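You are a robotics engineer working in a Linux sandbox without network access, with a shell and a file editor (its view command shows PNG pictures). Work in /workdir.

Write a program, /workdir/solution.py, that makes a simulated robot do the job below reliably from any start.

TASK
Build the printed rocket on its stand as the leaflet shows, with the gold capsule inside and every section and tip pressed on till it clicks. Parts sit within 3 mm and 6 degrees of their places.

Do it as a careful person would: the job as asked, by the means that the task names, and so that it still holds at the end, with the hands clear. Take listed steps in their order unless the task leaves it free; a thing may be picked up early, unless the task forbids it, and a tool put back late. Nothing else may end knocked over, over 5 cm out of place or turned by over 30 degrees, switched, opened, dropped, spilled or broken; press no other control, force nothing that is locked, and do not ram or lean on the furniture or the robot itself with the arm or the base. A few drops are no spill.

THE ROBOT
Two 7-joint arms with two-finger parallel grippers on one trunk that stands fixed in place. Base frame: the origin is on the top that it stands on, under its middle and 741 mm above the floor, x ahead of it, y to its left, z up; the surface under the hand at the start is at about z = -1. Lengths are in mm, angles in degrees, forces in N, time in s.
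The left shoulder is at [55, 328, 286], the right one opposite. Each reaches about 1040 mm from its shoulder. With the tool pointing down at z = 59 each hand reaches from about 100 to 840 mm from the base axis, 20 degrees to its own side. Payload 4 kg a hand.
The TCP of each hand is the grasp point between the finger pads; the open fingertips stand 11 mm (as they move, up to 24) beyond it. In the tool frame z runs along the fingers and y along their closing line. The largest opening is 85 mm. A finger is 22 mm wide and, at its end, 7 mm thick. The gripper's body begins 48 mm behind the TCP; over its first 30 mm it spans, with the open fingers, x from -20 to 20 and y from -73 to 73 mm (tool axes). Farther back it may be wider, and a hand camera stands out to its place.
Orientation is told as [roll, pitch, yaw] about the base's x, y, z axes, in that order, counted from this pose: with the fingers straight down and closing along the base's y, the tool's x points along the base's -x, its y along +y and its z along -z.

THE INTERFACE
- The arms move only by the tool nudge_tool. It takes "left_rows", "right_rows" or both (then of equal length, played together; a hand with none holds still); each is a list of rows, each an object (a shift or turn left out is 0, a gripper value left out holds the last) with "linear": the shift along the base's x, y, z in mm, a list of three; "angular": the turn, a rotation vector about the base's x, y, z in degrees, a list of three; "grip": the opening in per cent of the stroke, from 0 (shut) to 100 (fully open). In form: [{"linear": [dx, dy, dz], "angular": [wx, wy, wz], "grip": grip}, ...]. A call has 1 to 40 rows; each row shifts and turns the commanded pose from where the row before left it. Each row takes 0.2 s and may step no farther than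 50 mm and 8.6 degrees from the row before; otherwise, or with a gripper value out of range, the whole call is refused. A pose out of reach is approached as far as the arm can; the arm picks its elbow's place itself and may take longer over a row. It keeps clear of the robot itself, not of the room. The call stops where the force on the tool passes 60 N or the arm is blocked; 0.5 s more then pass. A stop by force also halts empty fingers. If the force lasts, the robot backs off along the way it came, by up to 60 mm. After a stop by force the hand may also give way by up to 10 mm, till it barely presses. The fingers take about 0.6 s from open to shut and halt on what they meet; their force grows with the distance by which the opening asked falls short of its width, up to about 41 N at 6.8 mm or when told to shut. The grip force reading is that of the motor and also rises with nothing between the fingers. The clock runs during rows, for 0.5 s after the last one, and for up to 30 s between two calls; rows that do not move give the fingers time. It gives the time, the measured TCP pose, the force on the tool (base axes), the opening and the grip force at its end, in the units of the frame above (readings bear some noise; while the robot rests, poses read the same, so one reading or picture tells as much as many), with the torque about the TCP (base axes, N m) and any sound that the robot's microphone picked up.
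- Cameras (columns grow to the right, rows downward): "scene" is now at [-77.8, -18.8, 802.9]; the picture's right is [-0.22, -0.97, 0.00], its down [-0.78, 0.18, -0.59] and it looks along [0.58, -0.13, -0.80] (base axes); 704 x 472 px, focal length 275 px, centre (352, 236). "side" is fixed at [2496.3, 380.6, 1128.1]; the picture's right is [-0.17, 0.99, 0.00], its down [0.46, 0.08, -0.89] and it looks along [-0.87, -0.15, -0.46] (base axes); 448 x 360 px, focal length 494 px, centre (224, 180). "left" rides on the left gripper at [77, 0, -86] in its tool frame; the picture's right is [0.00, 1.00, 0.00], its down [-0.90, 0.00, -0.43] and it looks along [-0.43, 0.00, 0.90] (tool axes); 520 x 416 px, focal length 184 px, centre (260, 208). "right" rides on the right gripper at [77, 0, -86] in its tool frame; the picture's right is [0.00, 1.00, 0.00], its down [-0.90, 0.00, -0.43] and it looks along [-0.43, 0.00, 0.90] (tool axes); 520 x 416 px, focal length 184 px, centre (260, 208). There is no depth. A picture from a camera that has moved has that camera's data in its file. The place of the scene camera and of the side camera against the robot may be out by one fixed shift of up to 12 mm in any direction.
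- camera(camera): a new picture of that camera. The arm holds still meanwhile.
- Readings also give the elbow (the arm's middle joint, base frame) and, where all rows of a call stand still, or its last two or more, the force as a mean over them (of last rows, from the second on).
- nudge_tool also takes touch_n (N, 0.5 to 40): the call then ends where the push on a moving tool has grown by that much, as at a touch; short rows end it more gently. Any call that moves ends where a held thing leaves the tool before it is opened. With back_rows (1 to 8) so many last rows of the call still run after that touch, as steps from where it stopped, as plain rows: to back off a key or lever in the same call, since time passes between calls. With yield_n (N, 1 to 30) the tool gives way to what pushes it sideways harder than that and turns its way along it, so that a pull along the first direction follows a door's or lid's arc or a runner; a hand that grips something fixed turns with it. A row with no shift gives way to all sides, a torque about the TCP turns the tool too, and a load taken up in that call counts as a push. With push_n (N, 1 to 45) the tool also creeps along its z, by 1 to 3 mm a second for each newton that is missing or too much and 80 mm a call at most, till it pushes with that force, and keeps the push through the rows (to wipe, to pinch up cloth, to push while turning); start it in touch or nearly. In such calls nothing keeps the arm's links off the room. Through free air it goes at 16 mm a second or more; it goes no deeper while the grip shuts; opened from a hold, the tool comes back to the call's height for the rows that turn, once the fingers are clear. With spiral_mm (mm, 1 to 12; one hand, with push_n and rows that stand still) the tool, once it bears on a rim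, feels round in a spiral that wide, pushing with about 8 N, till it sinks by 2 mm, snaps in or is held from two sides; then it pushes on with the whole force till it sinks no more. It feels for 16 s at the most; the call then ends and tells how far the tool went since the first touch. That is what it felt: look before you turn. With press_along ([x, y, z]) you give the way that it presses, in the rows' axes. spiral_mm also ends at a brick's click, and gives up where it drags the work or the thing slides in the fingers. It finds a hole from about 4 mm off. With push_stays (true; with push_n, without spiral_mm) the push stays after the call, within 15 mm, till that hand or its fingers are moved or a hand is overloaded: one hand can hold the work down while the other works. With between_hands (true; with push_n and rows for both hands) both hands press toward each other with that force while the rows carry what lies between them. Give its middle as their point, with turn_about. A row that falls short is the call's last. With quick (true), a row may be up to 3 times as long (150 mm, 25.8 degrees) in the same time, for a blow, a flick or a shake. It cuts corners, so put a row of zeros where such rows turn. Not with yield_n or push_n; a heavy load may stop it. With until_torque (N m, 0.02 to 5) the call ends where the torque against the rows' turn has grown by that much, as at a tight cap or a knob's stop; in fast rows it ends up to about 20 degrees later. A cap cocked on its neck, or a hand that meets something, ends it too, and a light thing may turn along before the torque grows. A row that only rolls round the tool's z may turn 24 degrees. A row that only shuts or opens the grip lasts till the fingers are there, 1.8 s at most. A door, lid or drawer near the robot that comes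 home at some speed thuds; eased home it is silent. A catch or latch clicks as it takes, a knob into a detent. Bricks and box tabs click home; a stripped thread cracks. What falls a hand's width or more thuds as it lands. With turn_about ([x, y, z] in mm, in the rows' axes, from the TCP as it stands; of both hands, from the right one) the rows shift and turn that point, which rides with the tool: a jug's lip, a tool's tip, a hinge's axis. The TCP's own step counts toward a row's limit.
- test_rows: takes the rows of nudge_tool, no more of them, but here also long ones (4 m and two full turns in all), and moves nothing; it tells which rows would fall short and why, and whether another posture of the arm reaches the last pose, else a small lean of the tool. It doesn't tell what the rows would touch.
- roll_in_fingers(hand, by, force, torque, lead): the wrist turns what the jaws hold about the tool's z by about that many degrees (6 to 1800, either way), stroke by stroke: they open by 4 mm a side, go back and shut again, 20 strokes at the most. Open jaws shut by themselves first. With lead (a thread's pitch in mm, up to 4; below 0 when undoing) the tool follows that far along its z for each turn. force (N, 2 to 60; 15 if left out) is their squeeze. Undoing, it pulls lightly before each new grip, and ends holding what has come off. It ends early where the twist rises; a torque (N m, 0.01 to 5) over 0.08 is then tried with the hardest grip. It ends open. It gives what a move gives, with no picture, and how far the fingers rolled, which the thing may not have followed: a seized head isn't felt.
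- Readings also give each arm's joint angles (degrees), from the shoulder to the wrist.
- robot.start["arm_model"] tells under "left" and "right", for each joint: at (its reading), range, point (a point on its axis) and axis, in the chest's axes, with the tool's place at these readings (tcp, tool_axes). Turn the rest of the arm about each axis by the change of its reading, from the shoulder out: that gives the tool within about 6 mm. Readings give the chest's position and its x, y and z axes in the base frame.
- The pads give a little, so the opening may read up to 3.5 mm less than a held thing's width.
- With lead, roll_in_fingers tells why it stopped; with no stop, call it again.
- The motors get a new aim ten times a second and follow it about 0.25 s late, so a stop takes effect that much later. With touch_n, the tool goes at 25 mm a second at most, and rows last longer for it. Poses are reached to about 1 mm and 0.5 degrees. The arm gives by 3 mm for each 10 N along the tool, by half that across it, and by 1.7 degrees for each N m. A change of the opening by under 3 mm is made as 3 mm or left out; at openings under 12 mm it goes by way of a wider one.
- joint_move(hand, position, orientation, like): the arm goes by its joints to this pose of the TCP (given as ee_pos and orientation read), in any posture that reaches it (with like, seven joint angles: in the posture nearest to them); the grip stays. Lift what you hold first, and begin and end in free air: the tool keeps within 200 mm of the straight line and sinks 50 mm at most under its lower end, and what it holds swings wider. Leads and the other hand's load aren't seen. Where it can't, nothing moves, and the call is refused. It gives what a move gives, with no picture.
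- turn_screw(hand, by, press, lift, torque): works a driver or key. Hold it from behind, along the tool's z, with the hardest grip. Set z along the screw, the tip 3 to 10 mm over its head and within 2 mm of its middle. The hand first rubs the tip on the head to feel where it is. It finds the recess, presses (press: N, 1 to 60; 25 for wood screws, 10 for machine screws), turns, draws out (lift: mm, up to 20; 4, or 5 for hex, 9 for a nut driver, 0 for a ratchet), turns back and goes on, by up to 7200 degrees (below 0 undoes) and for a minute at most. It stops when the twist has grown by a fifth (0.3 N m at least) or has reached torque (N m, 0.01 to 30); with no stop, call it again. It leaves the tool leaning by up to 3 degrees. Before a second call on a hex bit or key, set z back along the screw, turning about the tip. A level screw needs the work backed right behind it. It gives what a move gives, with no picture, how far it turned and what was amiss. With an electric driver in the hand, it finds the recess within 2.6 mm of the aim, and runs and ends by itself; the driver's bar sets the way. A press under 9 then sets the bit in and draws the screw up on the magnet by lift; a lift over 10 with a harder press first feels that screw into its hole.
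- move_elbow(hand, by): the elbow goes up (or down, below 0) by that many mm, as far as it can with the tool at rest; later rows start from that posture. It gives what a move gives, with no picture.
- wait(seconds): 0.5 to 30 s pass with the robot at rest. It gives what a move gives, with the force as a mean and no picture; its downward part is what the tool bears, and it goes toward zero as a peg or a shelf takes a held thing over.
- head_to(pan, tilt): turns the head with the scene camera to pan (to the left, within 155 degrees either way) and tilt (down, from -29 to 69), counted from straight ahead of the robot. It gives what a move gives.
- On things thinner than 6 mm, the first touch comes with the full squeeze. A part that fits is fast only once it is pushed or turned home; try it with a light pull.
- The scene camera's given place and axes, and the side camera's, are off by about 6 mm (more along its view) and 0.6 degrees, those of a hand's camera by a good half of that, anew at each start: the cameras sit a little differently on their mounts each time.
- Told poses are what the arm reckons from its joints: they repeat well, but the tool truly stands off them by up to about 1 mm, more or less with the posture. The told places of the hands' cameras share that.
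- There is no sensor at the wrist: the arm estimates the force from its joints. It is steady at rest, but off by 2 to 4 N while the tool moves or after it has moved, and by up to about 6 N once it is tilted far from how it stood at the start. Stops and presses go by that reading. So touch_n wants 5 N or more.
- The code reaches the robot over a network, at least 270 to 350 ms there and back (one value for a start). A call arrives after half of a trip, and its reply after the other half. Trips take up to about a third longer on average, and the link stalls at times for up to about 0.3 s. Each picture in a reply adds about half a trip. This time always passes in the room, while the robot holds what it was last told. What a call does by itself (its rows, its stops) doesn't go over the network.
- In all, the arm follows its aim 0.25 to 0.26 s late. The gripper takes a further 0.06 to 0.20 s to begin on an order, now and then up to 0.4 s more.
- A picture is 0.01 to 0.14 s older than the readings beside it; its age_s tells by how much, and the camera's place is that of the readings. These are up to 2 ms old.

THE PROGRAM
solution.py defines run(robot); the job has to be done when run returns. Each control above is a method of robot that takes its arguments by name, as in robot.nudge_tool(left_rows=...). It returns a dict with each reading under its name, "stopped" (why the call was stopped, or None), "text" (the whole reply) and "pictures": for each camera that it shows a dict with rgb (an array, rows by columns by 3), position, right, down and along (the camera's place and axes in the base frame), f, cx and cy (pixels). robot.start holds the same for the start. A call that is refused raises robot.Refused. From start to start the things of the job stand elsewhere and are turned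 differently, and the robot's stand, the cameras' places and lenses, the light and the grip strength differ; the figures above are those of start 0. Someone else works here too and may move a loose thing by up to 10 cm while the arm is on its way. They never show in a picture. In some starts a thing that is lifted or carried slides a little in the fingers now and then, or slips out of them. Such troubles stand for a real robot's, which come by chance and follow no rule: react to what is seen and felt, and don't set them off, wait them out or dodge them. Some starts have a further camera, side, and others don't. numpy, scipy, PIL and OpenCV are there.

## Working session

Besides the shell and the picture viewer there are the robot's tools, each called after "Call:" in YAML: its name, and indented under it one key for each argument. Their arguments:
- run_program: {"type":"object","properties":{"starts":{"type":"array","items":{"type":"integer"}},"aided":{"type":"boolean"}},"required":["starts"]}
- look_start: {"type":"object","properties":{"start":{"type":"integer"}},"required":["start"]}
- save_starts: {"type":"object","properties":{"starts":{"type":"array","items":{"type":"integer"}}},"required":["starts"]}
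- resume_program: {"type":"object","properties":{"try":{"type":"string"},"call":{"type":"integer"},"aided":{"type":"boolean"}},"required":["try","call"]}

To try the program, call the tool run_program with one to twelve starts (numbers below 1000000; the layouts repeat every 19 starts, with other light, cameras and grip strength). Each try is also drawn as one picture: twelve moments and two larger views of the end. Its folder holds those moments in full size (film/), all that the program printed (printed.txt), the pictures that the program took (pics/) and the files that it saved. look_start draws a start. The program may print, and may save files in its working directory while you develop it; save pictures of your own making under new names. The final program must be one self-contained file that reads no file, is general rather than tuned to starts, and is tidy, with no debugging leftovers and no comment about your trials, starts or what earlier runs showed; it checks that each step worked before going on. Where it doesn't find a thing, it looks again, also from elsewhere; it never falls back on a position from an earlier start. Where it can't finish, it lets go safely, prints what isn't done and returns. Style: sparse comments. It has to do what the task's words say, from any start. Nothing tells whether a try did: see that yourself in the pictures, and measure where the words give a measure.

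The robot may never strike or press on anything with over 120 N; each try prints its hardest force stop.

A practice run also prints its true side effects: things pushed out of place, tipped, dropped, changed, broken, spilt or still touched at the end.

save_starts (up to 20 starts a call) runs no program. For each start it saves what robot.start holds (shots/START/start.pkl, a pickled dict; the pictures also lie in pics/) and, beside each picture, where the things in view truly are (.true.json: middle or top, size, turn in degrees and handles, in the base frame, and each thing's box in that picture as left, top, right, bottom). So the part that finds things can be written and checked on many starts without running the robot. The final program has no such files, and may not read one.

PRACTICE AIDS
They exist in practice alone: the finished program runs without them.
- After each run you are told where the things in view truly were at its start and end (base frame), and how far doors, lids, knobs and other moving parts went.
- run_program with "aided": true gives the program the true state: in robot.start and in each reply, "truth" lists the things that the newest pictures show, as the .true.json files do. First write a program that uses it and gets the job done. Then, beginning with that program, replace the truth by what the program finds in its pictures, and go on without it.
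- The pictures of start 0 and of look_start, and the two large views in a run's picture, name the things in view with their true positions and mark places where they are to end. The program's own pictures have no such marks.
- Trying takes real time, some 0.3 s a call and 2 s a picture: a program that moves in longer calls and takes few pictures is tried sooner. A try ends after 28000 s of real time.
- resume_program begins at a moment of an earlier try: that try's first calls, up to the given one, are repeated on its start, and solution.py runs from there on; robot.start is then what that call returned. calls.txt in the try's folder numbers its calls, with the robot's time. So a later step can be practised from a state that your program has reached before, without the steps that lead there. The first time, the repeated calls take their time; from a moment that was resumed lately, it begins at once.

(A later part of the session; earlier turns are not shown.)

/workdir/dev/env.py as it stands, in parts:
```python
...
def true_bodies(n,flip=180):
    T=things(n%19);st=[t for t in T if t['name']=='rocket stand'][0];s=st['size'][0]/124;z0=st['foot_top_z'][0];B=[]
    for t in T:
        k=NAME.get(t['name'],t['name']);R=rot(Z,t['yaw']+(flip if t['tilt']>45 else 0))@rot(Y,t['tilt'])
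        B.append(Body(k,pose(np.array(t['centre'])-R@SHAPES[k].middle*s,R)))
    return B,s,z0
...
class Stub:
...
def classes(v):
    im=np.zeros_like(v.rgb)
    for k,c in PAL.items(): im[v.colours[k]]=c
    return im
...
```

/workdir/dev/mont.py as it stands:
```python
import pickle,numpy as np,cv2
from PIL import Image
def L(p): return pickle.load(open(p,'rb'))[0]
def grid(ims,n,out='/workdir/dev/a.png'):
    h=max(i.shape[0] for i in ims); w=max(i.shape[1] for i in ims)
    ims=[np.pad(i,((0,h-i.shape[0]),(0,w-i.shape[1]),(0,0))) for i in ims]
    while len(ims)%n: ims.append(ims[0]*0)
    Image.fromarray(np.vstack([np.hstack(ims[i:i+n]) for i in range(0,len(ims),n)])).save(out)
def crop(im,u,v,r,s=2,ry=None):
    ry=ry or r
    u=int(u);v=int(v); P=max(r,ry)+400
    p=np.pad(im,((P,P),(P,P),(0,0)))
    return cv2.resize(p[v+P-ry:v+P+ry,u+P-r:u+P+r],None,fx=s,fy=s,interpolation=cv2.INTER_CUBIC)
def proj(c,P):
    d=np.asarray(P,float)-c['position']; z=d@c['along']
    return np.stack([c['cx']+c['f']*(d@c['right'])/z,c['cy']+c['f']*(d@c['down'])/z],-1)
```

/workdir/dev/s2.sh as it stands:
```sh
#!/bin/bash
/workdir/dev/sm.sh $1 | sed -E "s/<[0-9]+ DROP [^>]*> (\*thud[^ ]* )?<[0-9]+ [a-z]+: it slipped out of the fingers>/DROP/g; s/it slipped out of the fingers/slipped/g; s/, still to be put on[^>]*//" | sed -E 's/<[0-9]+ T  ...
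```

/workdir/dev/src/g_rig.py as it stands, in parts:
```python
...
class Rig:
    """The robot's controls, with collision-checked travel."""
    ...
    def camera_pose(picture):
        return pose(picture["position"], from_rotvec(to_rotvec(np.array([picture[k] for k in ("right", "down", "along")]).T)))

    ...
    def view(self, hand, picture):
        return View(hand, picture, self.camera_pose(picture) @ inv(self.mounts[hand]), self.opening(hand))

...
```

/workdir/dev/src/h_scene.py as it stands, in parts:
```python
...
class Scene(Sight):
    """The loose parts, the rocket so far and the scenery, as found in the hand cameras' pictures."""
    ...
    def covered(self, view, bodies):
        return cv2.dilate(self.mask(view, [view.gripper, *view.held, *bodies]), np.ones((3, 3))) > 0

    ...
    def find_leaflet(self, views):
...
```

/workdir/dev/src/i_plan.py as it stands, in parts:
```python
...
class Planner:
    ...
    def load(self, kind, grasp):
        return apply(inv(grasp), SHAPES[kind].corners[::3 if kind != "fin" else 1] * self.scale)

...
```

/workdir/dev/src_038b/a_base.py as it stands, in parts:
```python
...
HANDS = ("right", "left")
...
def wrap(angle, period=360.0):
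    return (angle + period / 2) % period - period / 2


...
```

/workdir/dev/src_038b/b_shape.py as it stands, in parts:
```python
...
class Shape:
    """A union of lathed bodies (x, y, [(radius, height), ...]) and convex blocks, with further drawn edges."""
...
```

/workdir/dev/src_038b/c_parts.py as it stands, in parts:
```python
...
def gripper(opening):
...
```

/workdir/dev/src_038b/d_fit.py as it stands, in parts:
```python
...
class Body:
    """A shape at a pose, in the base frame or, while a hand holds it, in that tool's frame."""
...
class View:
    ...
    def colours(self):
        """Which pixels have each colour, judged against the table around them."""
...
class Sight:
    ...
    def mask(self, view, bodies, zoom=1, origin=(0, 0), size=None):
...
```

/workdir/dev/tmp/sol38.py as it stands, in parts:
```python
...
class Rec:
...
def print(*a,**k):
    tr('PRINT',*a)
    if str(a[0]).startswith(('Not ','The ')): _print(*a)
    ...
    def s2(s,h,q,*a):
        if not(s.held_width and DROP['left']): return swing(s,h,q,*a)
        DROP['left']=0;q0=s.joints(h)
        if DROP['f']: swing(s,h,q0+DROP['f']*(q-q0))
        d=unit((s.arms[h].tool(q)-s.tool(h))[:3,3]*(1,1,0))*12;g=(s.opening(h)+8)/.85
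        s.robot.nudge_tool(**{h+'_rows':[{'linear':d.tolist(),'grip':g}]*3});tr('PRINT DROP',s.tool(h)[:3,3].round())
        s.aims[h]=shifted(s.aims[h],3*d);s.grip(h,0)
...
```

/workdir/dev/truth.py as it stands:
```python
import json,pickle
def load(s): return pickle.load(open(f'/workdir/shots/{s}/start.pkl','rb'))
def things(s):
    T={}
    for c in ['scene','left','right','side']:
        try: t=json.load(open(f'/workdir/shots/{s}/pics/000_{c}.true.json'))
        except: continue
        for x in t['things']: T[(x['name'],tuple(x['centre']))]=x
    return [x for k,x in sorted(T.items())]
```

Call:
run_program:
  starts: [33,41,43,44,45,46,47,48]
  aided: true

```text
start 33: the program ran to its end; ended at 1137 s after 561 calls; force stops 0; side effects: none; picture: runs/041_start33/film.png
truly, at the start (base frame, mm): rocket stand middle [371.0, -250.0, 14.0], turned 45.0 degrees; tail section middle [125.0, -85.0, 24.0], turned 173.0 degrees; fin middle [217.0, -104.0, 21.0], turned -11.0 degrees; fin middle [224.0, -65.0, 21.0], turned -11.0 degrees; fin middle [232.0, -27.0, 21.0], turned -11.0 degrees; fin middle [239.0, 12.0, 21.0], turned -11.0 degrees; capsule middle [600.0, -194.0, 7.0], turned 105.0 degrees; booster middle [724.0, -105.0, 30.0], turned -16.0 degrees; booster middle [561.0, 22.0, 30.0], turned -125.0 degrees; collar middle [505.0, -244.0, 6.0], turned -38.0 degrees; tank section middle [623.0, -306.0, 17.0], turned 39.0 degrees; band middle [413.0, 26.0, 6.0], turned -79.0 degrees; cabin section middle [643.0, -1.0, 12.0], turned -143.0 degrees; nose cone middle [498.0, -83.0, 16.0], turned -105.0 degrees; booster tip middle [307.0, 35.0, 5.0], turned 97.0 degrees; booster tip middle [82.0, -151.0, 5.0], turned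 155.0 degrees
truly, at the end (base frame, mm): rocket stand middle [371.0, -250.0, 14.0], turned 45.0 degrees; tail section middle [371.0, -250.0, 46.0], turned 135.0 degrees; fin middle [396.0, -224.0, 44.0], turned 45.0 degrees; fin middle [345.0, -276.0, 44.0], turned -135.0 degrees; fin middle [345.0, -224.0, 44.0], turned 135.0 degrees; booster middle [371.0, -212.0, 51.0], turned -91.0 degrees; booster middle [371.0, -289.0, 51.0], turned -5.0 degrees; collar middle [371.0, -250.0, 77.0], turned -23.0 degrees; tank section middle [371.0, -250.0, 102.0], turned 99.0 degrees; band middle [371.0, -250.0, 126.0], turned -139.0 degrees; cabin section middle [371.0, -250.0, 146.0], turned -158.0 degrees; nose cone middle [371.0, -250.0, 183.0], turned -135.0 degrees; booster tip middle [371.0, -212.0, 92.0], turned 49.0 degrees; booster tip middle [371.0, -289.0, 92.0], turned 92.0 degrees; leaflet middle [547.0, 204.0, 127.0], turned 4.0 degrees
The rocket is built.

start 41: the program ran to its end; ended at 980 s after 491 calls; force stops 0; side effects: none; picture: runs/041_start41/film.png
truly, at the start (base frame, mm): rocket stand middle [495.0, -110.0, 10.0], turned 31.0 degrees; tail section middle [108.0, -36.0, 20.0], turned -100.0 degrees; fin middle [335.0, -84.0, 17.0], turned -2.0 degrees; fin middle [336.0, -45.0, 17.0], turned -2.0 degrees; fin middle [337.0, -6.0, 17.0], turned -2.0 degrees; fin middle [339.0, 33.0, 17.0], turned -2.0 degrees; capsule middle [762.0, -125.0, 3.0], turned 70.0 degrees; booster middle [712.0, -77.0, 25.0], turned -21.0 degrees; booster middle [890.0, -1.0, 25.0], turned -122.0 degrees; collar middle [258.0, 77.0, 2.0], turned -170.0 degrees; tank section middle [637.0, 1.0, 13.0], turned -118.0 degrees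; band middle [558.0, 25.0, 2.0], turned -132.0 degrees; cabin section middle [737.0, 58.0, 8.0], turned -169.0 degrees; nose cone middle [780.0, 207.0, 11.0], turned 4.0 degrees; booster tip middle [206.0, -80.0, 1.0], turned 154.0 degrees; booster tip middle [397.0, -257.0, 1.0], turned 115.0 degrees
truly, at the end (base frame, mm): rocket stand middle [496.0, -110.0, 10.0], turned 31.0 degrees; tail section middle [496.0, -110.0, 41.0], turned -149.0 degrees; fin middle [526.0, -91.0, 40.0], turned 31.0 degrees; fin middle [465.0, -128.0, 40.0], turned -149.0 degrees; fin middle [514.0, -141.0, 40.0], turned -59.0 degrees; fin middle [477.0, -79.0, 40.0], turned 121.0 degrees; capsule middle [496.0, -109.0, 161.0], turned 86.0 degrees; booster middle [486.0, -147.0, 47.0], turned 10.0 degrees; booster middle [505.0, -73.0, 47.0], turned 133.0 degrees; collar middle [496.0, -110.0, 72.0], turned 145.0 degrees; tank section middle [496.0, -110.0, 97.0], turned -162.0 degrees; band middle [496.0, -110.0, 121.0], turned -162.0 degrees; cabin section middle [496.0, -110.0, 140.0], turned -167.0 degrees; nose cone middle [496.0, -110.0, 176.0], turned -31.0 degrees; booster tip middle [505.0, -73.0, 87.0], turned 93.0 degrees; booster tip middle [486.0, -147.0, 87.0], turned -70.0 degrees
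The rocket is built.

start 43: the program ran to its end; ended at 901 s after 479 calls; force stops 0; side effects: none; picture: runs/041_start43/film.png
truly, at the start (base frame, mm): rocket stand middle [395.0, -86.0, 13.0], turned -96.0 degrees; tail section middle [308.0, -277.0, 23.0], turned 80.0 degrees; fin middle [235.0, -119.0, 19.0], turned 0.0 degrees; fin middle [235.0, -84.0, 19.0], turned 0.0 degrees; fin middle [235.0, -49.0, 19.0], turned 0.0 degrees; fin middle [235.0, -13.0, 19.0], turned 0.0 degrees; capsule middle [750.0, -338.0, 5.0], turned 117.0 degrees; booster middle [498.0, -27.0, 29.0], turned 158.0 degrees; booster middle [596.0, -331.0, 29.0], turned -46.0 degrees; collar middle [98.0, -134.0, 4.0], turned -60.0 degrees; tank section middle [327.0, -208.0, 16.0], turned -17.0 degrees; band middle [562.0, -69.0, 4.0], turned 43.0 degrees; cabin section middle [668.0, -52.0, 11.0], turned 136.0 degrees; nose cone middle [553.0, -156.0, 14.0], turned -160.0 degrees; booster tip middle [232.0, -239.0, 2.0], turned -49.0 degrees; booster tip middle [120.0, -54.0, 2.0], turned -177.0 degrees
truly, at the end (base frame, mm): rocket stand middle [395.0, -85.0, 13.0], turned -96.0 degrees; tail section middle [395.0, -85.0, 47.0], turned 175.0 degrees; fin middle [356.0, -81.0, 45.0], turned 175.0 degrees; fin middle [391.0, -124.0, 45.0], turned -95.0 degrees; fin middle [434.0, -89.0, 45.0], turned -5.0 degrees; fin middle [399.0, -46.0, 45.0], turned 85.0 degrees; capsule middle [395.0, -85.0, 177.0], turned -129.0 degrees; booster middle [420.0, -117.0, 53.0], turned 123.0 degrees; booster middle [369.0, -54.0, 53.0], turned -52.0 degrees; collar middle [395.0, -85.0, 81.0], turned -125.0 degrees; tank section middle [395.0, -85.0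, 107.0], turned -67.0 degrees; band middle [395.0, -85.0, 133.0], turned 82.0 degrees; cabin section middle [395.0, -85.0, 154.0], turned 101.0 degrees; nose cone middle [395.0, -85.0, 194.0], turned -142.0 degrees; booster tip middle [369.0, -54.0, 96.0], turned 140.0 degrees; booster tip middle [420.0, -117.0, 96.0], turned -24.0 degrees
The rocket is built.

start 44: the program ran to its end; ended at 1023 s after 510 calls; force stops 0; side effects: none; picture: runs/041_start44/film.png
truly, at the start (base frame, mm): rocket stand middle [568.0, -46.0, 16.0], turned -123.0 degrees; tail section middle [239.0, 112.0, 26.0], turned -14.0 degrees; fin middle [258.0, -84.0, 23.0], turned 2.0 degrees; fin middle [257.0, -47.0, 23.0], turned 2.0 degrees; fin middle [256.0, -10.0, 23.0], turned 2.0 degrees; fin middle [254.0, 27.0, 23.0], turned 2.0 degrees; capsule middle [705.0, -133.0, 9.0], turned -14.0 degrees; booster middle [503.0, -201.0, 31.0], turned -154.0 degrees; booster middle [826.0, -87.0, 31.0], turned -62.0 degrees; collar middle [408.0, -86.0, 7.0], turned -164.0 degrees; tank section middle [426.0, -172.0, 19.0], turned -144.0 degrees; band middle [892.0, -132.0, 7.0], turned 61.0 degrees; cabin section middle [707.0, -212.0, 14.0], turned -166.0 degrees; nose cone middle [704.0, 7.0, 17.0], turned 83.0 degrees; booster tip middle [581.0, 65.0, 6.0], turned -108.0 degrees; booster tip middle [448.0, 57.0, 6.0], turned 162.0 degrees
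truly, at the end (base frame, mm): rocket stand middle [568.0, -44.0, 16.0], turned -122.0 degrees; tail section middle [568.0, -44.0, 48.0], turned -32.0 degrees; fin middle [600.0, -64.0, 46.0], turned -32.0 degrees; fin middle [549.0, -75.0, 46.0], turned -122.0 degrees; fin middle [537.0, -24.0, 46.0], turned 148.0 degrees; capsule middle [568.0, -45.0, 170.0], turned -15.0 degrees; booster middle [559.0, -7.0, 53.0], turned -51.0 degrees; booster middle [577.0, -81.0, 53.0], turned 25.0 degrees; collar middle [568.0, -44.0, 79.0], turned -136.0 degrees; tank section middle [568.0, -44.0, 104.0], turned -131.0 degrees; band middle [568.0, -44.0, 129.0], turned 60.0 degrees; cabin section middle [568.0, -44.0, 149.0], turned -153.0 degrees; nose cone middle [568.0, -44.0, 186.0], turned -167.0 degrees; booster tip middle [559.0, -7.0, 94.0], turned 168.0 degrees; booster tip middle [577.0, -81.0, 94.0], turned -88.0 degrees; leaflet middle [559.0, 259.0, 124.0], turned 10.0 degrees
The rocket is built.

start 45: the program ran to its end; ended at 1030 s after 500 calls; force stops 0; side effects: none; picture: runs/041_start45/film.png
truly, at the start (base frame, mm): rocket stand middle [420.0, 75.0, 14.0], turned 174.0 degrees; tail section middle [93.0, -39.0, 23.0], turned 146.0 degrees; fin middle [262.0, -54.0, 20.0], turned -15.0 degrees; fin middle [273.0, -16.0, 20.0], turned -15.0 degrees; fin middle [283.0, 23.0, 20.0], turned -15.0 degrees; fin middle [293.0, 62.0, 20.0], turned -15.0 degrees; capsule middle [510.0, -40.0, 7.0], turned 90.0 degrees; booster middle [660.0, 200.0, 28.0], turned 98.0 degrees; booster middle [738.0, 104.0, 28.0], turned -25.0 degrees; collar middle [527.0, -99.0, 6.0], turned -54.0 degrees; tank section middle [629.0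, -18.0, 16.0], turned 112.0 degrees; band middle [649.0, 98.0, 6.0], turned -67.0 degrees; cabin section middle [588.0, -172.0, 12.0], turned 144.0 degrees; nose cone middle [809.0, -30.0, 15.0], turned 61.0 degrees; booster tip middle [447.0, -66.0, 5.0], turned -45.0 degrees; booster tip middle [484.0, -176.0, 5.0], turned -56.0 degrees
truly, at the end (base frame, mm): rocket stand middle [421.0, 76.0, 14.0], turned 174.0 degrees; tail section middle [421.0, 76.0, 44.0], turned 85.0 degrees; fin middle [424.0, 110.0, 42.0], turned 85.0 degrees; fin middle [386.0, 80.0, 42.0], turned 175.0 degrees; fin middle [455.0, 73.0, 42.0], turned -5.0 degrees; fin middle [417.0, 42.0, 42.0], turned -95.0 degrees; capsule middle [421.0, 76.0, 158.0], turned 99.0 degrees; booster middle [393.0, 53.0, 49.0], turned 107.0 degrees; booster middle [449.0, 99.0, 49.0], turned -152.0 degrees; collar middle [421.0, 76.0, 74.0], turned -15.0 degrees; tank section middle [421.0, 76.0, 97.0], turned 77.0 degrees; band middle [421.0, 76.0, 120.0], turned -43.0 degrees; cabin section middle [421.0, 76.0, 139.0], turned -161.0 degrees; nose cone middle [421.0, 76.0, 174.0], turned 75.0 degrees; booster tip middle [393.0, 53.0, 88.0], turned 173.0 degrees; booster tip middle [449.0, 99.0, 87.0], turned -129.0 degrees
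The rocket is built.

start 46: the program ran to its end; ended at 961 s after 486 calls; force stops 0; side effects: none; picture: runs/041_start46/film.png
truly, at the start (base frame, mm): rocket stand middle [524.0, 26.0, 16.0], turned 107.0 degrees; tail section middle [364.0, 68.0, 26.0], turned -142.0 degrees; fin middle [274.0, -31.0, 22.0], turned 26.0 degrees; fin middle [259.0, 0.0, 22.0], turned 26.0 degrees; fin middle [243.0, 32.0, 22.0], turned 26.0 degrees; fin middle [227.0, 63.0, 22.0], turned 26.0 degrees; capsule middle [724.0, -205.0, 9.0], turned 105.0 degrees; booster middle [794.0, -114.0, 31.0], turned -35.0 degrees; booster middle [661.0, -28.0, 31.0], turned -137.0 degrees; collar middle [370.0, -260.0, 7.0], turned -82.0 degrees; tank section middle [647.0, -223.0, 19.0], turned -144.0 degrees; band middle [824.0, -42.0, 7.0], turned 67.0 degrees; cabin section middle [368.0, -72.0, 14.0], turned -137.0 degrees; nose cone middle [567.0, -122.0, 17.0], turned -113.0 degrees; booster tip middle [132.0, -132.0, 6.0], turned 83.0 degrees; booster tip middle [164.0, 26.0, 6.0], turned -6.0 degrees
truly, at the end (base frame, mm): rocket stand middle [524.0, 25.0, 16.0], turned 107.0 degrees; tail section middle [525.0, 25.0, 48.0], turned -163.0 degrees; fin middle [514.0, 60.0, 46.0], turned 107.0 degrees; fin middle [560.0, 36.0, 46.0], turned 17.0 degrees; fin middle [535.0, -10.0, 46.0], turned -73.0 degrees; fin middle [490.0, 14.0, 46.0], turned -163.0 degrees; booster middle [491.0, 44.0, 53.0], turned -34.0 degrees; booster middle [559.0, 7.0, 53.0], turned 0.0 degrees; collar middle [525.0, 25.0, 79.0], turned -65.0 degrees; tank section middle [525.0, 25.0, 104.0], turned -113.0 degrees; band middle [525.0, 25.0, 129.0], turned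 115.0 degrees; cabin section middle [525.0, 25.0, 149.0], turned -120.0 degrees; nose cone middle [525.0, 25.0, 186.0], turned 152.0 degrees; booster tip middle [559.0, 7.0, 94.0], turned 156.0 degrees; booster tip middle [491.0, 44.0, 94.0], turned -151.0 degrees; leaflet middle [500.0, 295.0, 128.0], turned 13.0 degrees
The rocket is built.

start 47: the program ran to its end; ended at 1128 s after 568 calls; force stops 0; side effects: none; picture: runs/041_start47/film.png
truly, at the start (base frame, mm): rocket stand middle [457.0, -4.0, 13.0], turned -83.0 degrees; tail section middle [283.0, -237.0, 23.0], turned -12.0 degrees; fin middle [352.0, -57.0, 20.0], turned 31.0 degrees; fin middle [334.0, -27.0, 20.0], turned 31.0 degrees; fin middle [315.0, 4.0, 20.0], turned 31.0 degrees; fin middle [297.0, 35.0, 20.0], turned 31.0 degrees; capsule middle [654.0, 33.0, 6.0], turned 79.0 degrees; booster middle [453.0, 151.0, 28.0], turned 1.0 degrees; booster middle [842.0, 19.0, 28.0], turned -177.0 degrees; collar middle [394.0, 128.0, 5.0], turned -157.0 degrees; tank section middle [589.0, 62.0, 16.0], turned 142.0 degrees; band middle [667.0, -95.0, 5.0], turned -111.0 degrees; cabin section middle [780.0, 67.0, 11.0], turned -165.0 degrees; nose cone middle [745.0, -6.0, 14.0], turned -68.0 degrees; booster tip middle [518.0, 131.0, 4.0], turned 27.0 degrees; booster tip middle [314.0, -122.0, 4.0], turned 167.0 degrees
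truly, at the end (base frame, mm): rocket stand middle [458.0, -3.0, 13.0], turned -83.0 degrees; tail section middle [458.0, -3.0, 44.0], turned -83.0 degrees; fin middle [463.0, -39.0, 43.0], turned -83.0 degrees; fin middle [454.0, 33.0, 43.0], turned 97.0 degrees; fin middle [422.0, -7.0, 43.0], turned -173.0 degrees; booster middle [428.0, 20.0, 50.0], turned -22.0 degrees; booster middle [488.0, -26.0, 50.0], turned -69.0 degrees; collar middle [458.0, -3.0, 76.0], turned -165.0 degrees; tank section middle [458.0, -3.0, 100.0], turned 179.0 degrees; band middle [458.0, -3.0, 124.0], turned -46.0 degrees; cabin section middle [458.0, -3.0, 143.0], turned -119.0 degrees; nose cone middle [458.0, -3.0, 180.0], turned 66.0 degrees; booster tip middle [428.0, 20.0, 90.0], turned 139.0 degrees; booster tip middle [488.0, -26.0, 90.0], turned -74.0 degrees; leaflet middle [483.0, 315.0, 134.0], turned 14.0 degrees
The rocket is built.

start 48: the program ran to its end; ended at 1135 s after 550 calls; force stops 0; side effects: none; picture: runs/041_start48/film.png
truly, at the start (base frame, mm): rocket stand middle [457.0, -220.0, 20.0], turned -120.0 degrees; tail section middle [571.0, 29.0, 30.0], turned 23.0 degrees; fin middle [115.0, -174.0, 27.0], turned -23.0 degrees; fin middle [129.0, -141.0, 27.0], turned -23.0 degrees; fin middle [143.0, -108.0, 27.0], turned -23.0 degrees; fin middle [157.0, -76.0, 27.0], turned -23.0 degrees; capsule middle [531.0, -29.0, 12.0], turned -120.0 degrees; booster middle [747.0, 58.0, 36.0], turned -111.0 degrees; booster middle [396.0, -40.0, 36.0], turned -9.0 degrees; collar middle [312.0, -271.0, 11.0], turned -4.0 degrees; tank section middle [459.0, 30.0, 23.0], turned -113.0 degrees; band middle [335.0, -38.0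, 11.0], turned -152.0 degrees; cabin section middle [833.0, -80.0, 17.0], turned 54.0 degrees; nose cone middle [687.0, -30.0, 21.0], turned 165.0 degrees; booster tip middle [290.0, -200.0, 9.0], turned 178.0 degrees; booster tip middle [207.0, 80.0, 9.0], turned 151.0 degrees
truly, at the end (base frame, mm): rocket stand middle [458.0, -220.0, 20.0], turned -120.0 degrees; tail section middle [458.0, -221.0, 53.0], turned -29.0 degrees; fin middle [492.0, -240.0, 52.0], turned -29.0 degrees; fin middle [477.0, -187.0, 52.0], turned 61.0 degrees; fin middle [424.0, -202.0, 52.0], turned 151.0 degrees; fin middle [439.0, -255.0, 52.0], turned -119.0 degrees; booster middle [468.0, -259.0, 59.0], turned -141.0 degrees; booster middle [447.0, -181.0, 59.0], turned 67.0 degrees; collar middle [458.0, -221.0, 87.0], turned 11.0 degrees; tank section middle [458.0, -221.0, 113.0], turned -173.0 degrees; band middle [458.0, -221.0, 139.0], turned -151.0 degrees; cabin section middle [458.0, -221.0, 160.0], turned 9.0 degrees; nose cone middle [458.0, -221.0, 200.0], turned 32.0 degrees; booster tip middle [447.0, -181.0, 103.0], turned 65.0 degrees; booster tip middle [468.0, -259.0, 103.0], turned -78.0 degrees; leaflet middle [440.0, 233.0, 135.0], turned -1.0 degrees
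The rocket is built.
```

```bash
cd /workdir/dev && cp -r src src_041 && cat > s3.sh <<'EOF'
#!/bin/bash
# only the unusual steps
/workdir/dev/s2.sh $1 | python3 -c "
import sys,re
s=sys.stdin.read()
s=re.sub(r'\|\d+:tip [LR]\d+/\d+ (p19/[\d.]+ )?\*\d+ (p19/[\d.]+ )?p36/-?[\d.]+ (?=\|)','',s)
s=re.sub(r'\|\d+:(tip|nos) stage [LR]\d+/\d+ (?=\|)','',s)
s=re.sub(r'(\|\d+:nos [LR]\d+/\d+ )?<\d+ The rocket is built.>','OK',s)
print('\n'.join(l[:${2:-700}] for l in re.sub(r'== \d+_start(\d+)\n',r'\1 ',s).strip().split('\n')))"
EOF
chmod +x s3.sh; ./s3.sh 041; grep -h "^\[[0-9]*\] cpu" ../runs/041*/trace.txt | tr '\n' ' '
```

```text
33 |110:fin R0/0 p12/0.0 |287:tip L59/55 match303:0.46 match305:0.43 p19/1.5 *29 p36/4.7 |372:ban R0/0 REPLAN |378:ban search R0/0 |497:nos R47/45 <R tip [-1.  -0.8 -1.6] 0.4 seen 51 score 0.72> OK
41 |28:tai search R22/23 OK
43 OK
44 OK
45 |422:nos R47/45 REPLAN |426:nos R60/52 <R cabin [ 0.1 -0.8 -0.4] 3.2 seen 213 score 0.68> OK
46 OK
47 |365:ban R0/0 REPLAN |423:cab R23/22 <432 cabin: slipped> |435:cab search R30/30 OK
48 |30:tai R0/0 REPLAN |33:tai search R0/0 |484:nos L32/60 p20/-0.1 press *17 p44/-0.8 OK
[559] cpu 107 [491] cpu 115 [479] cpu 87 [509] cpu 97 [500] cpu 106 [481] cpu 99 [567] cpu 106 [548] cpu 96 
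```

View /workdir/runs/041_start47/film.png

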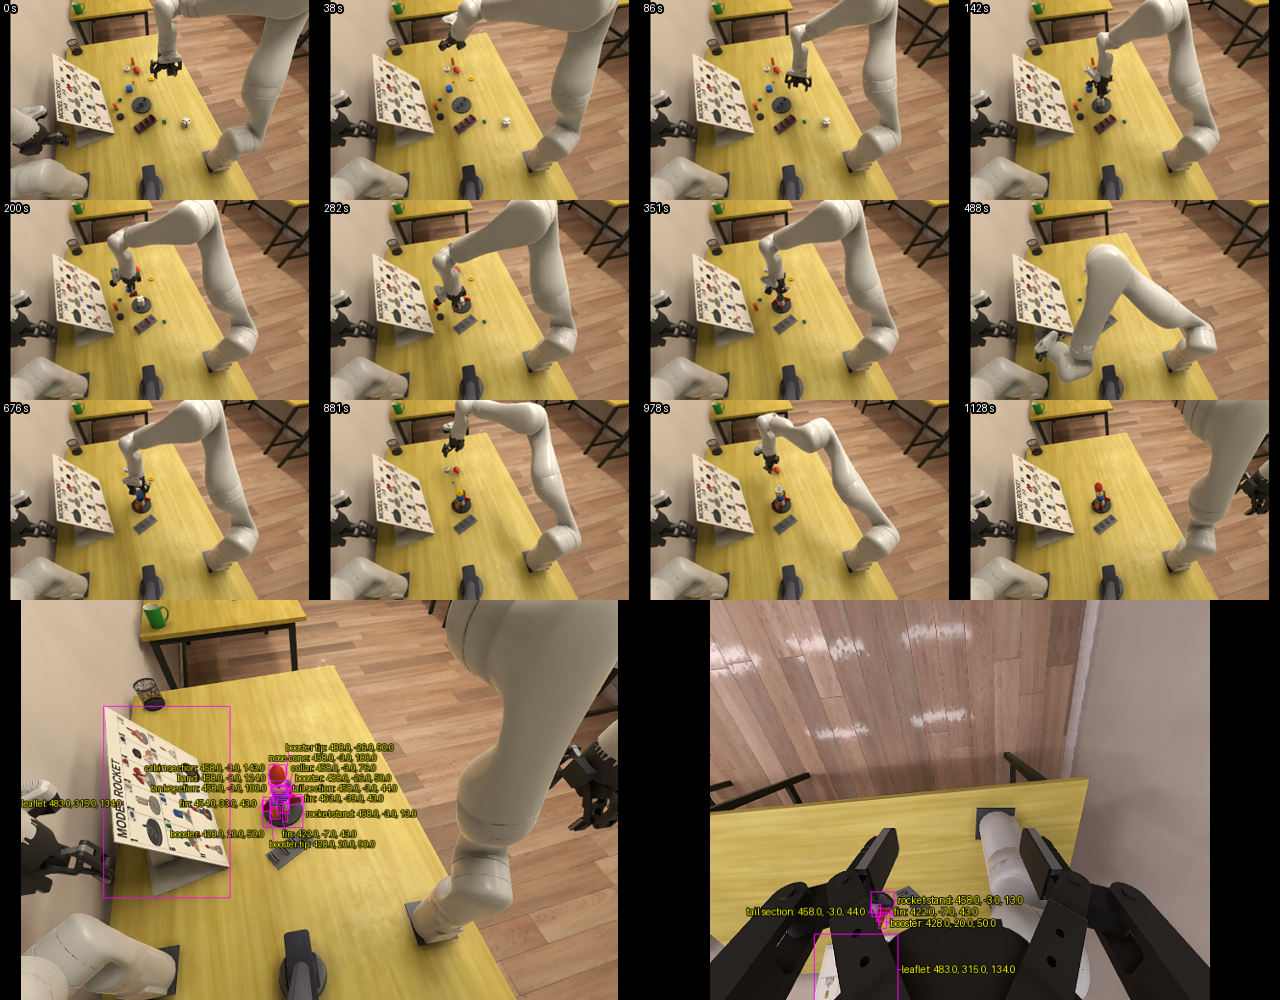

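Call:
save_starts:
  starts: [1000,1001,1002,1003,1004,1005,1006,1007,1008,1009,1010,1011,1012,1013,1014,1015,1016,1017,1018,1019]

```text
shots/1000: start.pkl, pics/000_scene.true.json, pics/000_right.true.json, pics/000_left.true.json, pics/000_side.true.json
shots/1001: start.pkl, pics/000_scene.true.json, pics/000_right.true.json, pics/000_left.true.json, pics/000_side.true.json
shots/1002: start.pkl, pics/000_scene.true.json, pics/000_right.true.json, pics/000_left.true.json
shots/1003: start.pkl, pics/000_scene.true.json, pics/000_right.true.json, pics/000_left.true.json, pics/000_side.true.json
shots/1004: start.pkl, pics/000_scene.true.json, pics/000_right.true.json, pics/000_left.true.json
shots/1005: start.pkl, pics/000_scene.true.json, pics/000_right.true.json, pics/000_left.true.json, pics/000_side.true.json
shots/1006: start.pkl, pics/000_scene.true.json, pics/000_right.true.json, pics/000_left.true.json, pics/000_side.true.json
shots/1007: start.pkl, pics/000_scene.true.json, pics/000_right.true.json, pics/000_left.true.json, pics/000_side.true.json
shots/1008: start.pkl, pics/000_scene.true.json, pics/000_right.true.json, pics/000_left.true.json, pics/000_side.true.json
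shots/1009: start.pkl, pics/000_scene.true.json, pics/000_right.true.json, pics/000_left.true.json, pics/000_side.true.json
shots/1010: start.pkl, pics/000_scene.true.json, pics/000_right.true.json, pics/000_left.true.json, pics/000_side.true.json
shots/1011: start.pkl, pics/000_scene.true.json, pics/000_right.true.json, pics/000_left.true.json, pics/000_side.true.json
shots/1012: start.pkl, pics/000_scene.true.json, pics/000_right.true.json, pics/000_left.true.json
shots/1013: start.pkl, pics/000_scene.true.json, pics/000_right.true.json, pics/000_left.true.json
shots/1014: start.pkl, pics/000_scene.true.json, pics/000_right.true.json, pics/000_left.true.json, pics/000_side.true.json
shots/1015: start.pkl, pics/000_scene.true.json, pics/000_right.true.json, pics/000_left.true.json
shots/1016: start.pkl, pics/000_scene.true.json, pics/000_right.true.json, pics/000_left.true.json
shots/1017: start.pkl, pics/000_scene.true.json, pics/000_right.true.json, pics/000_left.true.json, pics/000_side.true.json
shots/1018: start.pkl, pics/000_scene.true.json, pics/000_right.true.json, pics/000_left.true.json, pics/000_side.true.json
shots/1019: start.pkl, pics/000_scene.true.json, pics/000_right.true.json, pics/000_left.true.json
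```

```bash
cd /workdir/dev && cat > q.py <<'EOF'
from mont import *
import os
ims=[]
for lay in range(19):
    for n in (lay,lay+19,[m for m in range(1000,1020) if m%19==lay][0]):
        im=np.array(Image.open(f'/workdir/shots/{n}/pics/000_right.png').convert('RGB'));im=cv2.resize(im,(140,112),interpolation=cv2.INTER_AREA)
        cv2.putText(im,str(n),(2,12),0,.45,(0,255,255),1);ims.append(im)
grid(ims,9)
EOF
python3 q.py
```

```text
(no output)
```

View /workdir/dev/a.png

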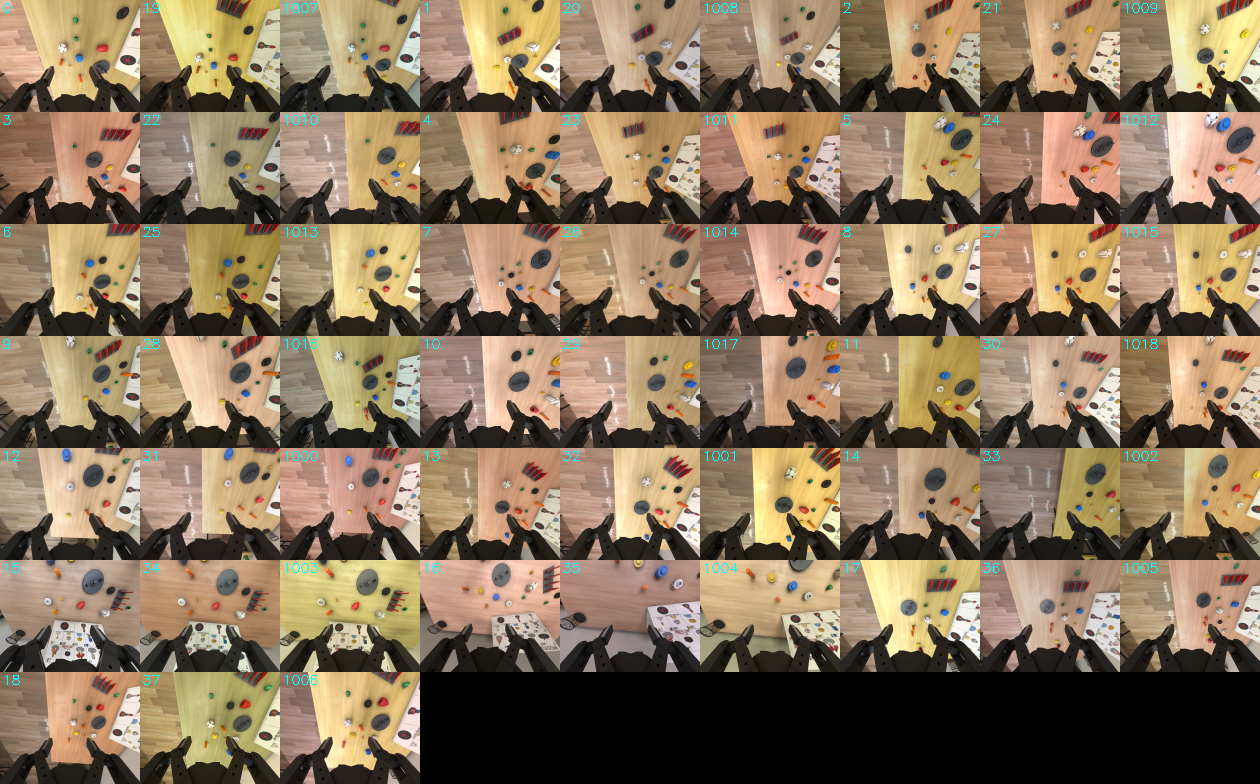

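```bash
cd /workdir/dev && cat > tc.py <<'EOF'
exec(open('env.py').read())
import sys
rows=[]
for d in glob.glob('/workdir/shots/*'):
    n=int(d.split('/')[-1]);st=pickle.load(open(d+'/start.pkl','rb'));rig=Rig(Stub(st));B,s,z0=true_bodies(n)
    S=Scene(rig.mounts,[a.shoulder for a in rig.arms.values()]);S.scale=s
    for h in HANDS:
        v=rig.view(h,st['pictures'][h]);P=np.array([b.p*(1,1,0)+z0*Z for b in B])
        m=S.mask(v,[Body(Shape(blocks=[np.vstack([P,P+Z])]),np.eye(4))])>0;m&=~ndimage.binary_dilation(S.covered(v,B),iterations=5)
        if m.sum()<1500: continue
        hsv=cv2.cvtColor(cv2.GaussianBlur(np.float32(v.rgb/255),(0,0),.7),cv2.COLOR_RGB2HSV)[m];hsv[:,0]=wrap(hsv[:,0])
        rows.append([n,h=='left',*np.median(hsv,0),*[v.colours[k][m].mean() for k in('wood','red','orange','gold','white')]])
R=np.array(rows)
for j,k in enumerate(['hue','sat','val','wood','red','orange','gold','white'],2):
    o=np.argsort(R[:,j]);f=lambda I:' '.join('%d%s:%.2f'%(R[i,0],'RL'[int(R[i,1])],R[i,j]) for i in I)
    print(k,f(o[:5]) if j<6 else '','|',f(o[-5:]) if j!=5 else '')
EOF
python3 tc.py
```

```text
hue 1014L:11.25 35R:14.26 1000R:14.34 24R:16.34 1000L:16.55 | 5L:55.21 1015L:55.97 1009L:59.95 32L:60.05 1003L:69.02
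sat 30L:0.08 1009L:0.14 15R:0.24 15L:0.25 36L:0.25 | 38R:0.55 1019L:0.55 19R:0.57 11R:0.58 25R:0.59
val 37L:0.61 22R:0.63 25L:0.63 33R:0.64 1000L:0.65 | 1012L:0.98 1009R:0.98 10L:1.00 1009L:1.00 1001L:1.00
wood 30L:0.00 1003L:0.01 1009L:0.28 32L:0.77 15R:0.79 | 
red  | 5R:0.01 37R:0.01 0R:0.01 18R:0.01 24L:0.01
orange  | 0L:0.00 32L:0.00 1001L:0.00 37R:0.00 1005L:0.01
gold  | 25R:0.00 0L:0.00 1016R:0.00 1005L:0.01 5R:0.01
white  | 36L:0.09 15R:0.12 1003L:0.33 1009L:0.72 30L:1.00
```

```bash
cd /workdir/dev && cat > q.py <<'EOF'
exec(open('env.py').read())
import sys
A=[];B=[]
for a in sys.argv[1:]:
    st=pickle.load(open(f'/workdir/shots/{a[:-1]}/start.pkl','rb'));rig=Rig(Stub(st));h=HANDS[a[-1]=='L'];v=rig.view(h,st['pictures'][h])
    A.append(cv2.resize(v.rgb,(312,250),interpolation=cv2.INTER_AREA));B.append(cv2.resize(classes(v),(312,250),interpolation=cv2.INTER_AREA))
grid(A+B,len(A))
EOF
python3 q.py 1003L 30L 1009L 1014L
```

```text
(no output)
```

View /workdir/dev/a.png

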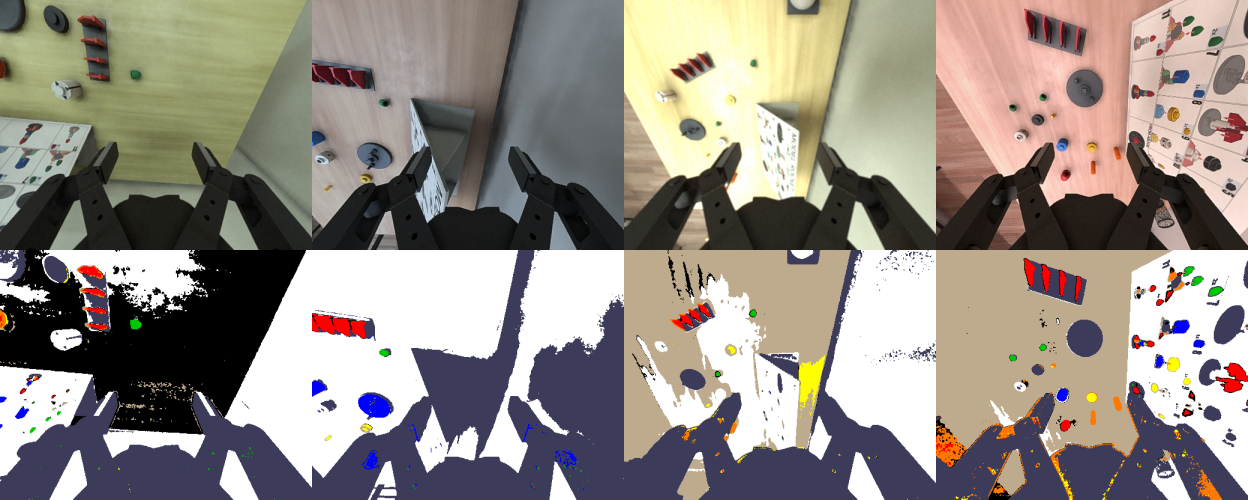

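```bash
cd /workdir/dev && cat > wb.py <<'EOF'
exec(open('env.py').read())
D={}
for d in glob.glob('/workdir/shots/*'):
    n=int(d.split('/')[-1]);st=pickle.load(open(d+'/start.pkl','rb'));rig=Rig(Stub(st));B,s,z0=true_bodies(n)
    S=Scene({**rig.mounts,'scene':np.eye(4)},[a.shoulder for a in rig.arms.values()]);S.scale=s;P=st['pictures']
    V=[rig.view(h,P[h]) for h in HANDS];S.find_leaflet([View("scene",P["scene"],rig.camera_pose(P["scene"]),0),*V])
    for v in V:
        P=np.array([b.p*(1,1,0)+z0*Z for b in B]);e={};er=lambda m,k:ndimage.binary_erosion(m,iterations=k)
        M={'table':(S.mask(v,[Body(Shape(blocks=[np.vstack([P,P+Z])]),np.eye(4))])>0)&~ndimage.binary_dilation(S.covered(v,B+S.leaflet),iterations=5),
           'grip':er(S.mask(v,[v.gripper])>0,4),'rest':~S.covered(v,[]),
           'stand':er((S.mask(v,[b for b in B if b.kind=='stand'])>0)&~S.covered(v,S.leaflet),3),
           'tail':er((S.mask(v,[b for b in B if b.kind in('tail','cabin')])>0)&~S.covered(v,S.leaflet),3),
           'pads':er(S.mask(v,[Body(Shape(blocks=[gripper(85).pieces[i] for i in (1,3)]),np.eye(4),v.hand)])>0,3)}
        for k,m in M.items():
            if m.sum()>60: x=np.log(v.rgb[m].astype(float)+.5);c=x-x[:,1:2];lo,hi=np.percentile(c,[20,80],axis=0);e[k]=np.clip(c,lo,hi).mean(0)[[0,2]]
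        D[n,v.hand]=e
pickle.dump(D,open('wb.pkl','wb'))
EOF
python3 wb.py; cat > q.py <<'EOF'
import pickle,numpy as np
np.set_printoptions(precision=3,suppress=True)
D=pickle.load(open('wb.pkl','rb'))
for k in ('table','grip','pads','rest','stand','tail'):
    x=np.array([e[k] for e in D.values() if k in e]);print(k,len(x),x.mean(0),x.std(0),x.min(0),x.max(0))
for t in ('stand','tail','table'):
  for regs in (['grip'],['pads'],['rest'],['grip','rest'],['pads','grip']):
    E=[e for e in D.values() if t in e];y=np.array([e[t] for e in E]);y-=y.mean(0);A=np.stack([np.array([e[r] for e in E]) for r in regs],-1);A-=A.mean(0)
    c=np.linalg.lstsq(A.reshape(-1,len(regs)),y.ravel(),rcond=None)[0];print(t,regs,c,(y-A@c).std(0),abs(y-A@c).max(0))
EOF
python3 q.py
```

```text
table 118 [ 0.174 -0.319] [0.08  0.148] [-0.04  -0.732] [ 0.359 -0.029]
grip 118 [ 0.116 -0.187] [0.062 0.076] [-0.058 -0.421] [0.279 0.028]
pads 118 [ 0.123 -0.187] [0.065 0.08 ] [-0.074 -0.413] [0.287 0.034]
rest 118 [ 0.146 -0.237] [0.07  0.092] [-0.043 -0.465] [ 0.311 -0.002]
stand 105 [-0.022  0.006] [0.051 0.057] [-0.169 -0.137] [0.132 0.177]
tail 104 [ 0.065 -0.106] [0.053 0.076] [-0.071 -0.349] [0.226 0.035]
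stand ['grip'] [0.717] [0.023 0.03 ] [0.063 0.088]
stand ['pads'] [0.632] [0.029 0.036] [0.073 0.098]
stand ['rest'] [0.448] [0.037 0.043] [0.109 0.099]
stand ['grip', 'rest'] [ 0.734 -0.018] [0.023 0.03 ] [0.063 0.088]
stand ['pads', 'grip'] [-0.568  1.29 ] [0.02  0.028] [0.056 0.078]
tail ['grip'] [0.673] [0.038 0.056] [0.126 0.217]
tail ['pads'] [0.52] [0.043 0.063] [0.148 0.242]
tail ['rest'] [0.417] [0.045 0.066] [0.163 0.234]
tail ['grip', 'rest'] [ 0.713 -0.042] [0.038 0.056] [0.124 0.216]
tail ['pads', 'grip'] [-1.715  2.438] [0.029 0.045] [0.086 0.15 ]
table ['grip'] [1.011] [0.056 0.124] [0.145 0.364]
table ['pads'] [0.966] [0.059 0.122] [0.157 0.366]
table ['rest'] [1.298] [0.034 0.067] [0.086 0.27 ]
table ['grip', 'rest'] [-0.491  1.621] [0.034 0.06 ] [0.116 0.236]
table ['pads', 'grip'] [0.705 0.285] [0.058 0.122] [0.155 0.366]
```

```bash
cd /workdir/dev && python3 - <<'EOF'
s=open('wb.py').read()
s=s.replace("        D[n,v.hand]=e","        x=np.log(v.rgb[M['grip']].mean(0));e['mean']=(x-x[1])[[0,2]];x=np.log(v.rgb[M['grip']]+.5).mean(0);e['lmean']=(x-x[1])[[0,2]]\n        D[n,v.hand]=e")
open('wb.py','w').write(s)
s=open('q.py').read()
s=s.replace("('table','grip','pads','rest','stand','tail')","('mean','lmean')").replace("(['grip'],['pads'],['rest'],['grip','rest'],['pads','grip'])","(['mean'],['lmean'])")
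open('q.py','w').write(s)
EOF
python3 wb.py; python3 q.py
```

```text
mean 118 [ 0.117 -0.186] [0.061 0.076] [-0.043 -0.424] [0.262 0.022]
lmean 118 [ 0.123 -0.202] [0.064 0.082] [-0.063 -0.461] [0.286 0.024]
stand ['mean'] [0.671] [0.029 0.035] [0.075 0.086]
stand ['lmean'] [0.672] [0.022 0.031] [0.06  0.092]
tail ['mean'] [0.6] [0.041 0.061] [0.137 0.229]
tail ['lmean'] [0.631] [0.038 0.056] [0.128 0.2  ]
table ['mean'] [1.235] [0.053 0.104] [0.152 0.327]
table ['lmean'] [1.001] [0.056 0.12 ] [0.14  0.351]
```

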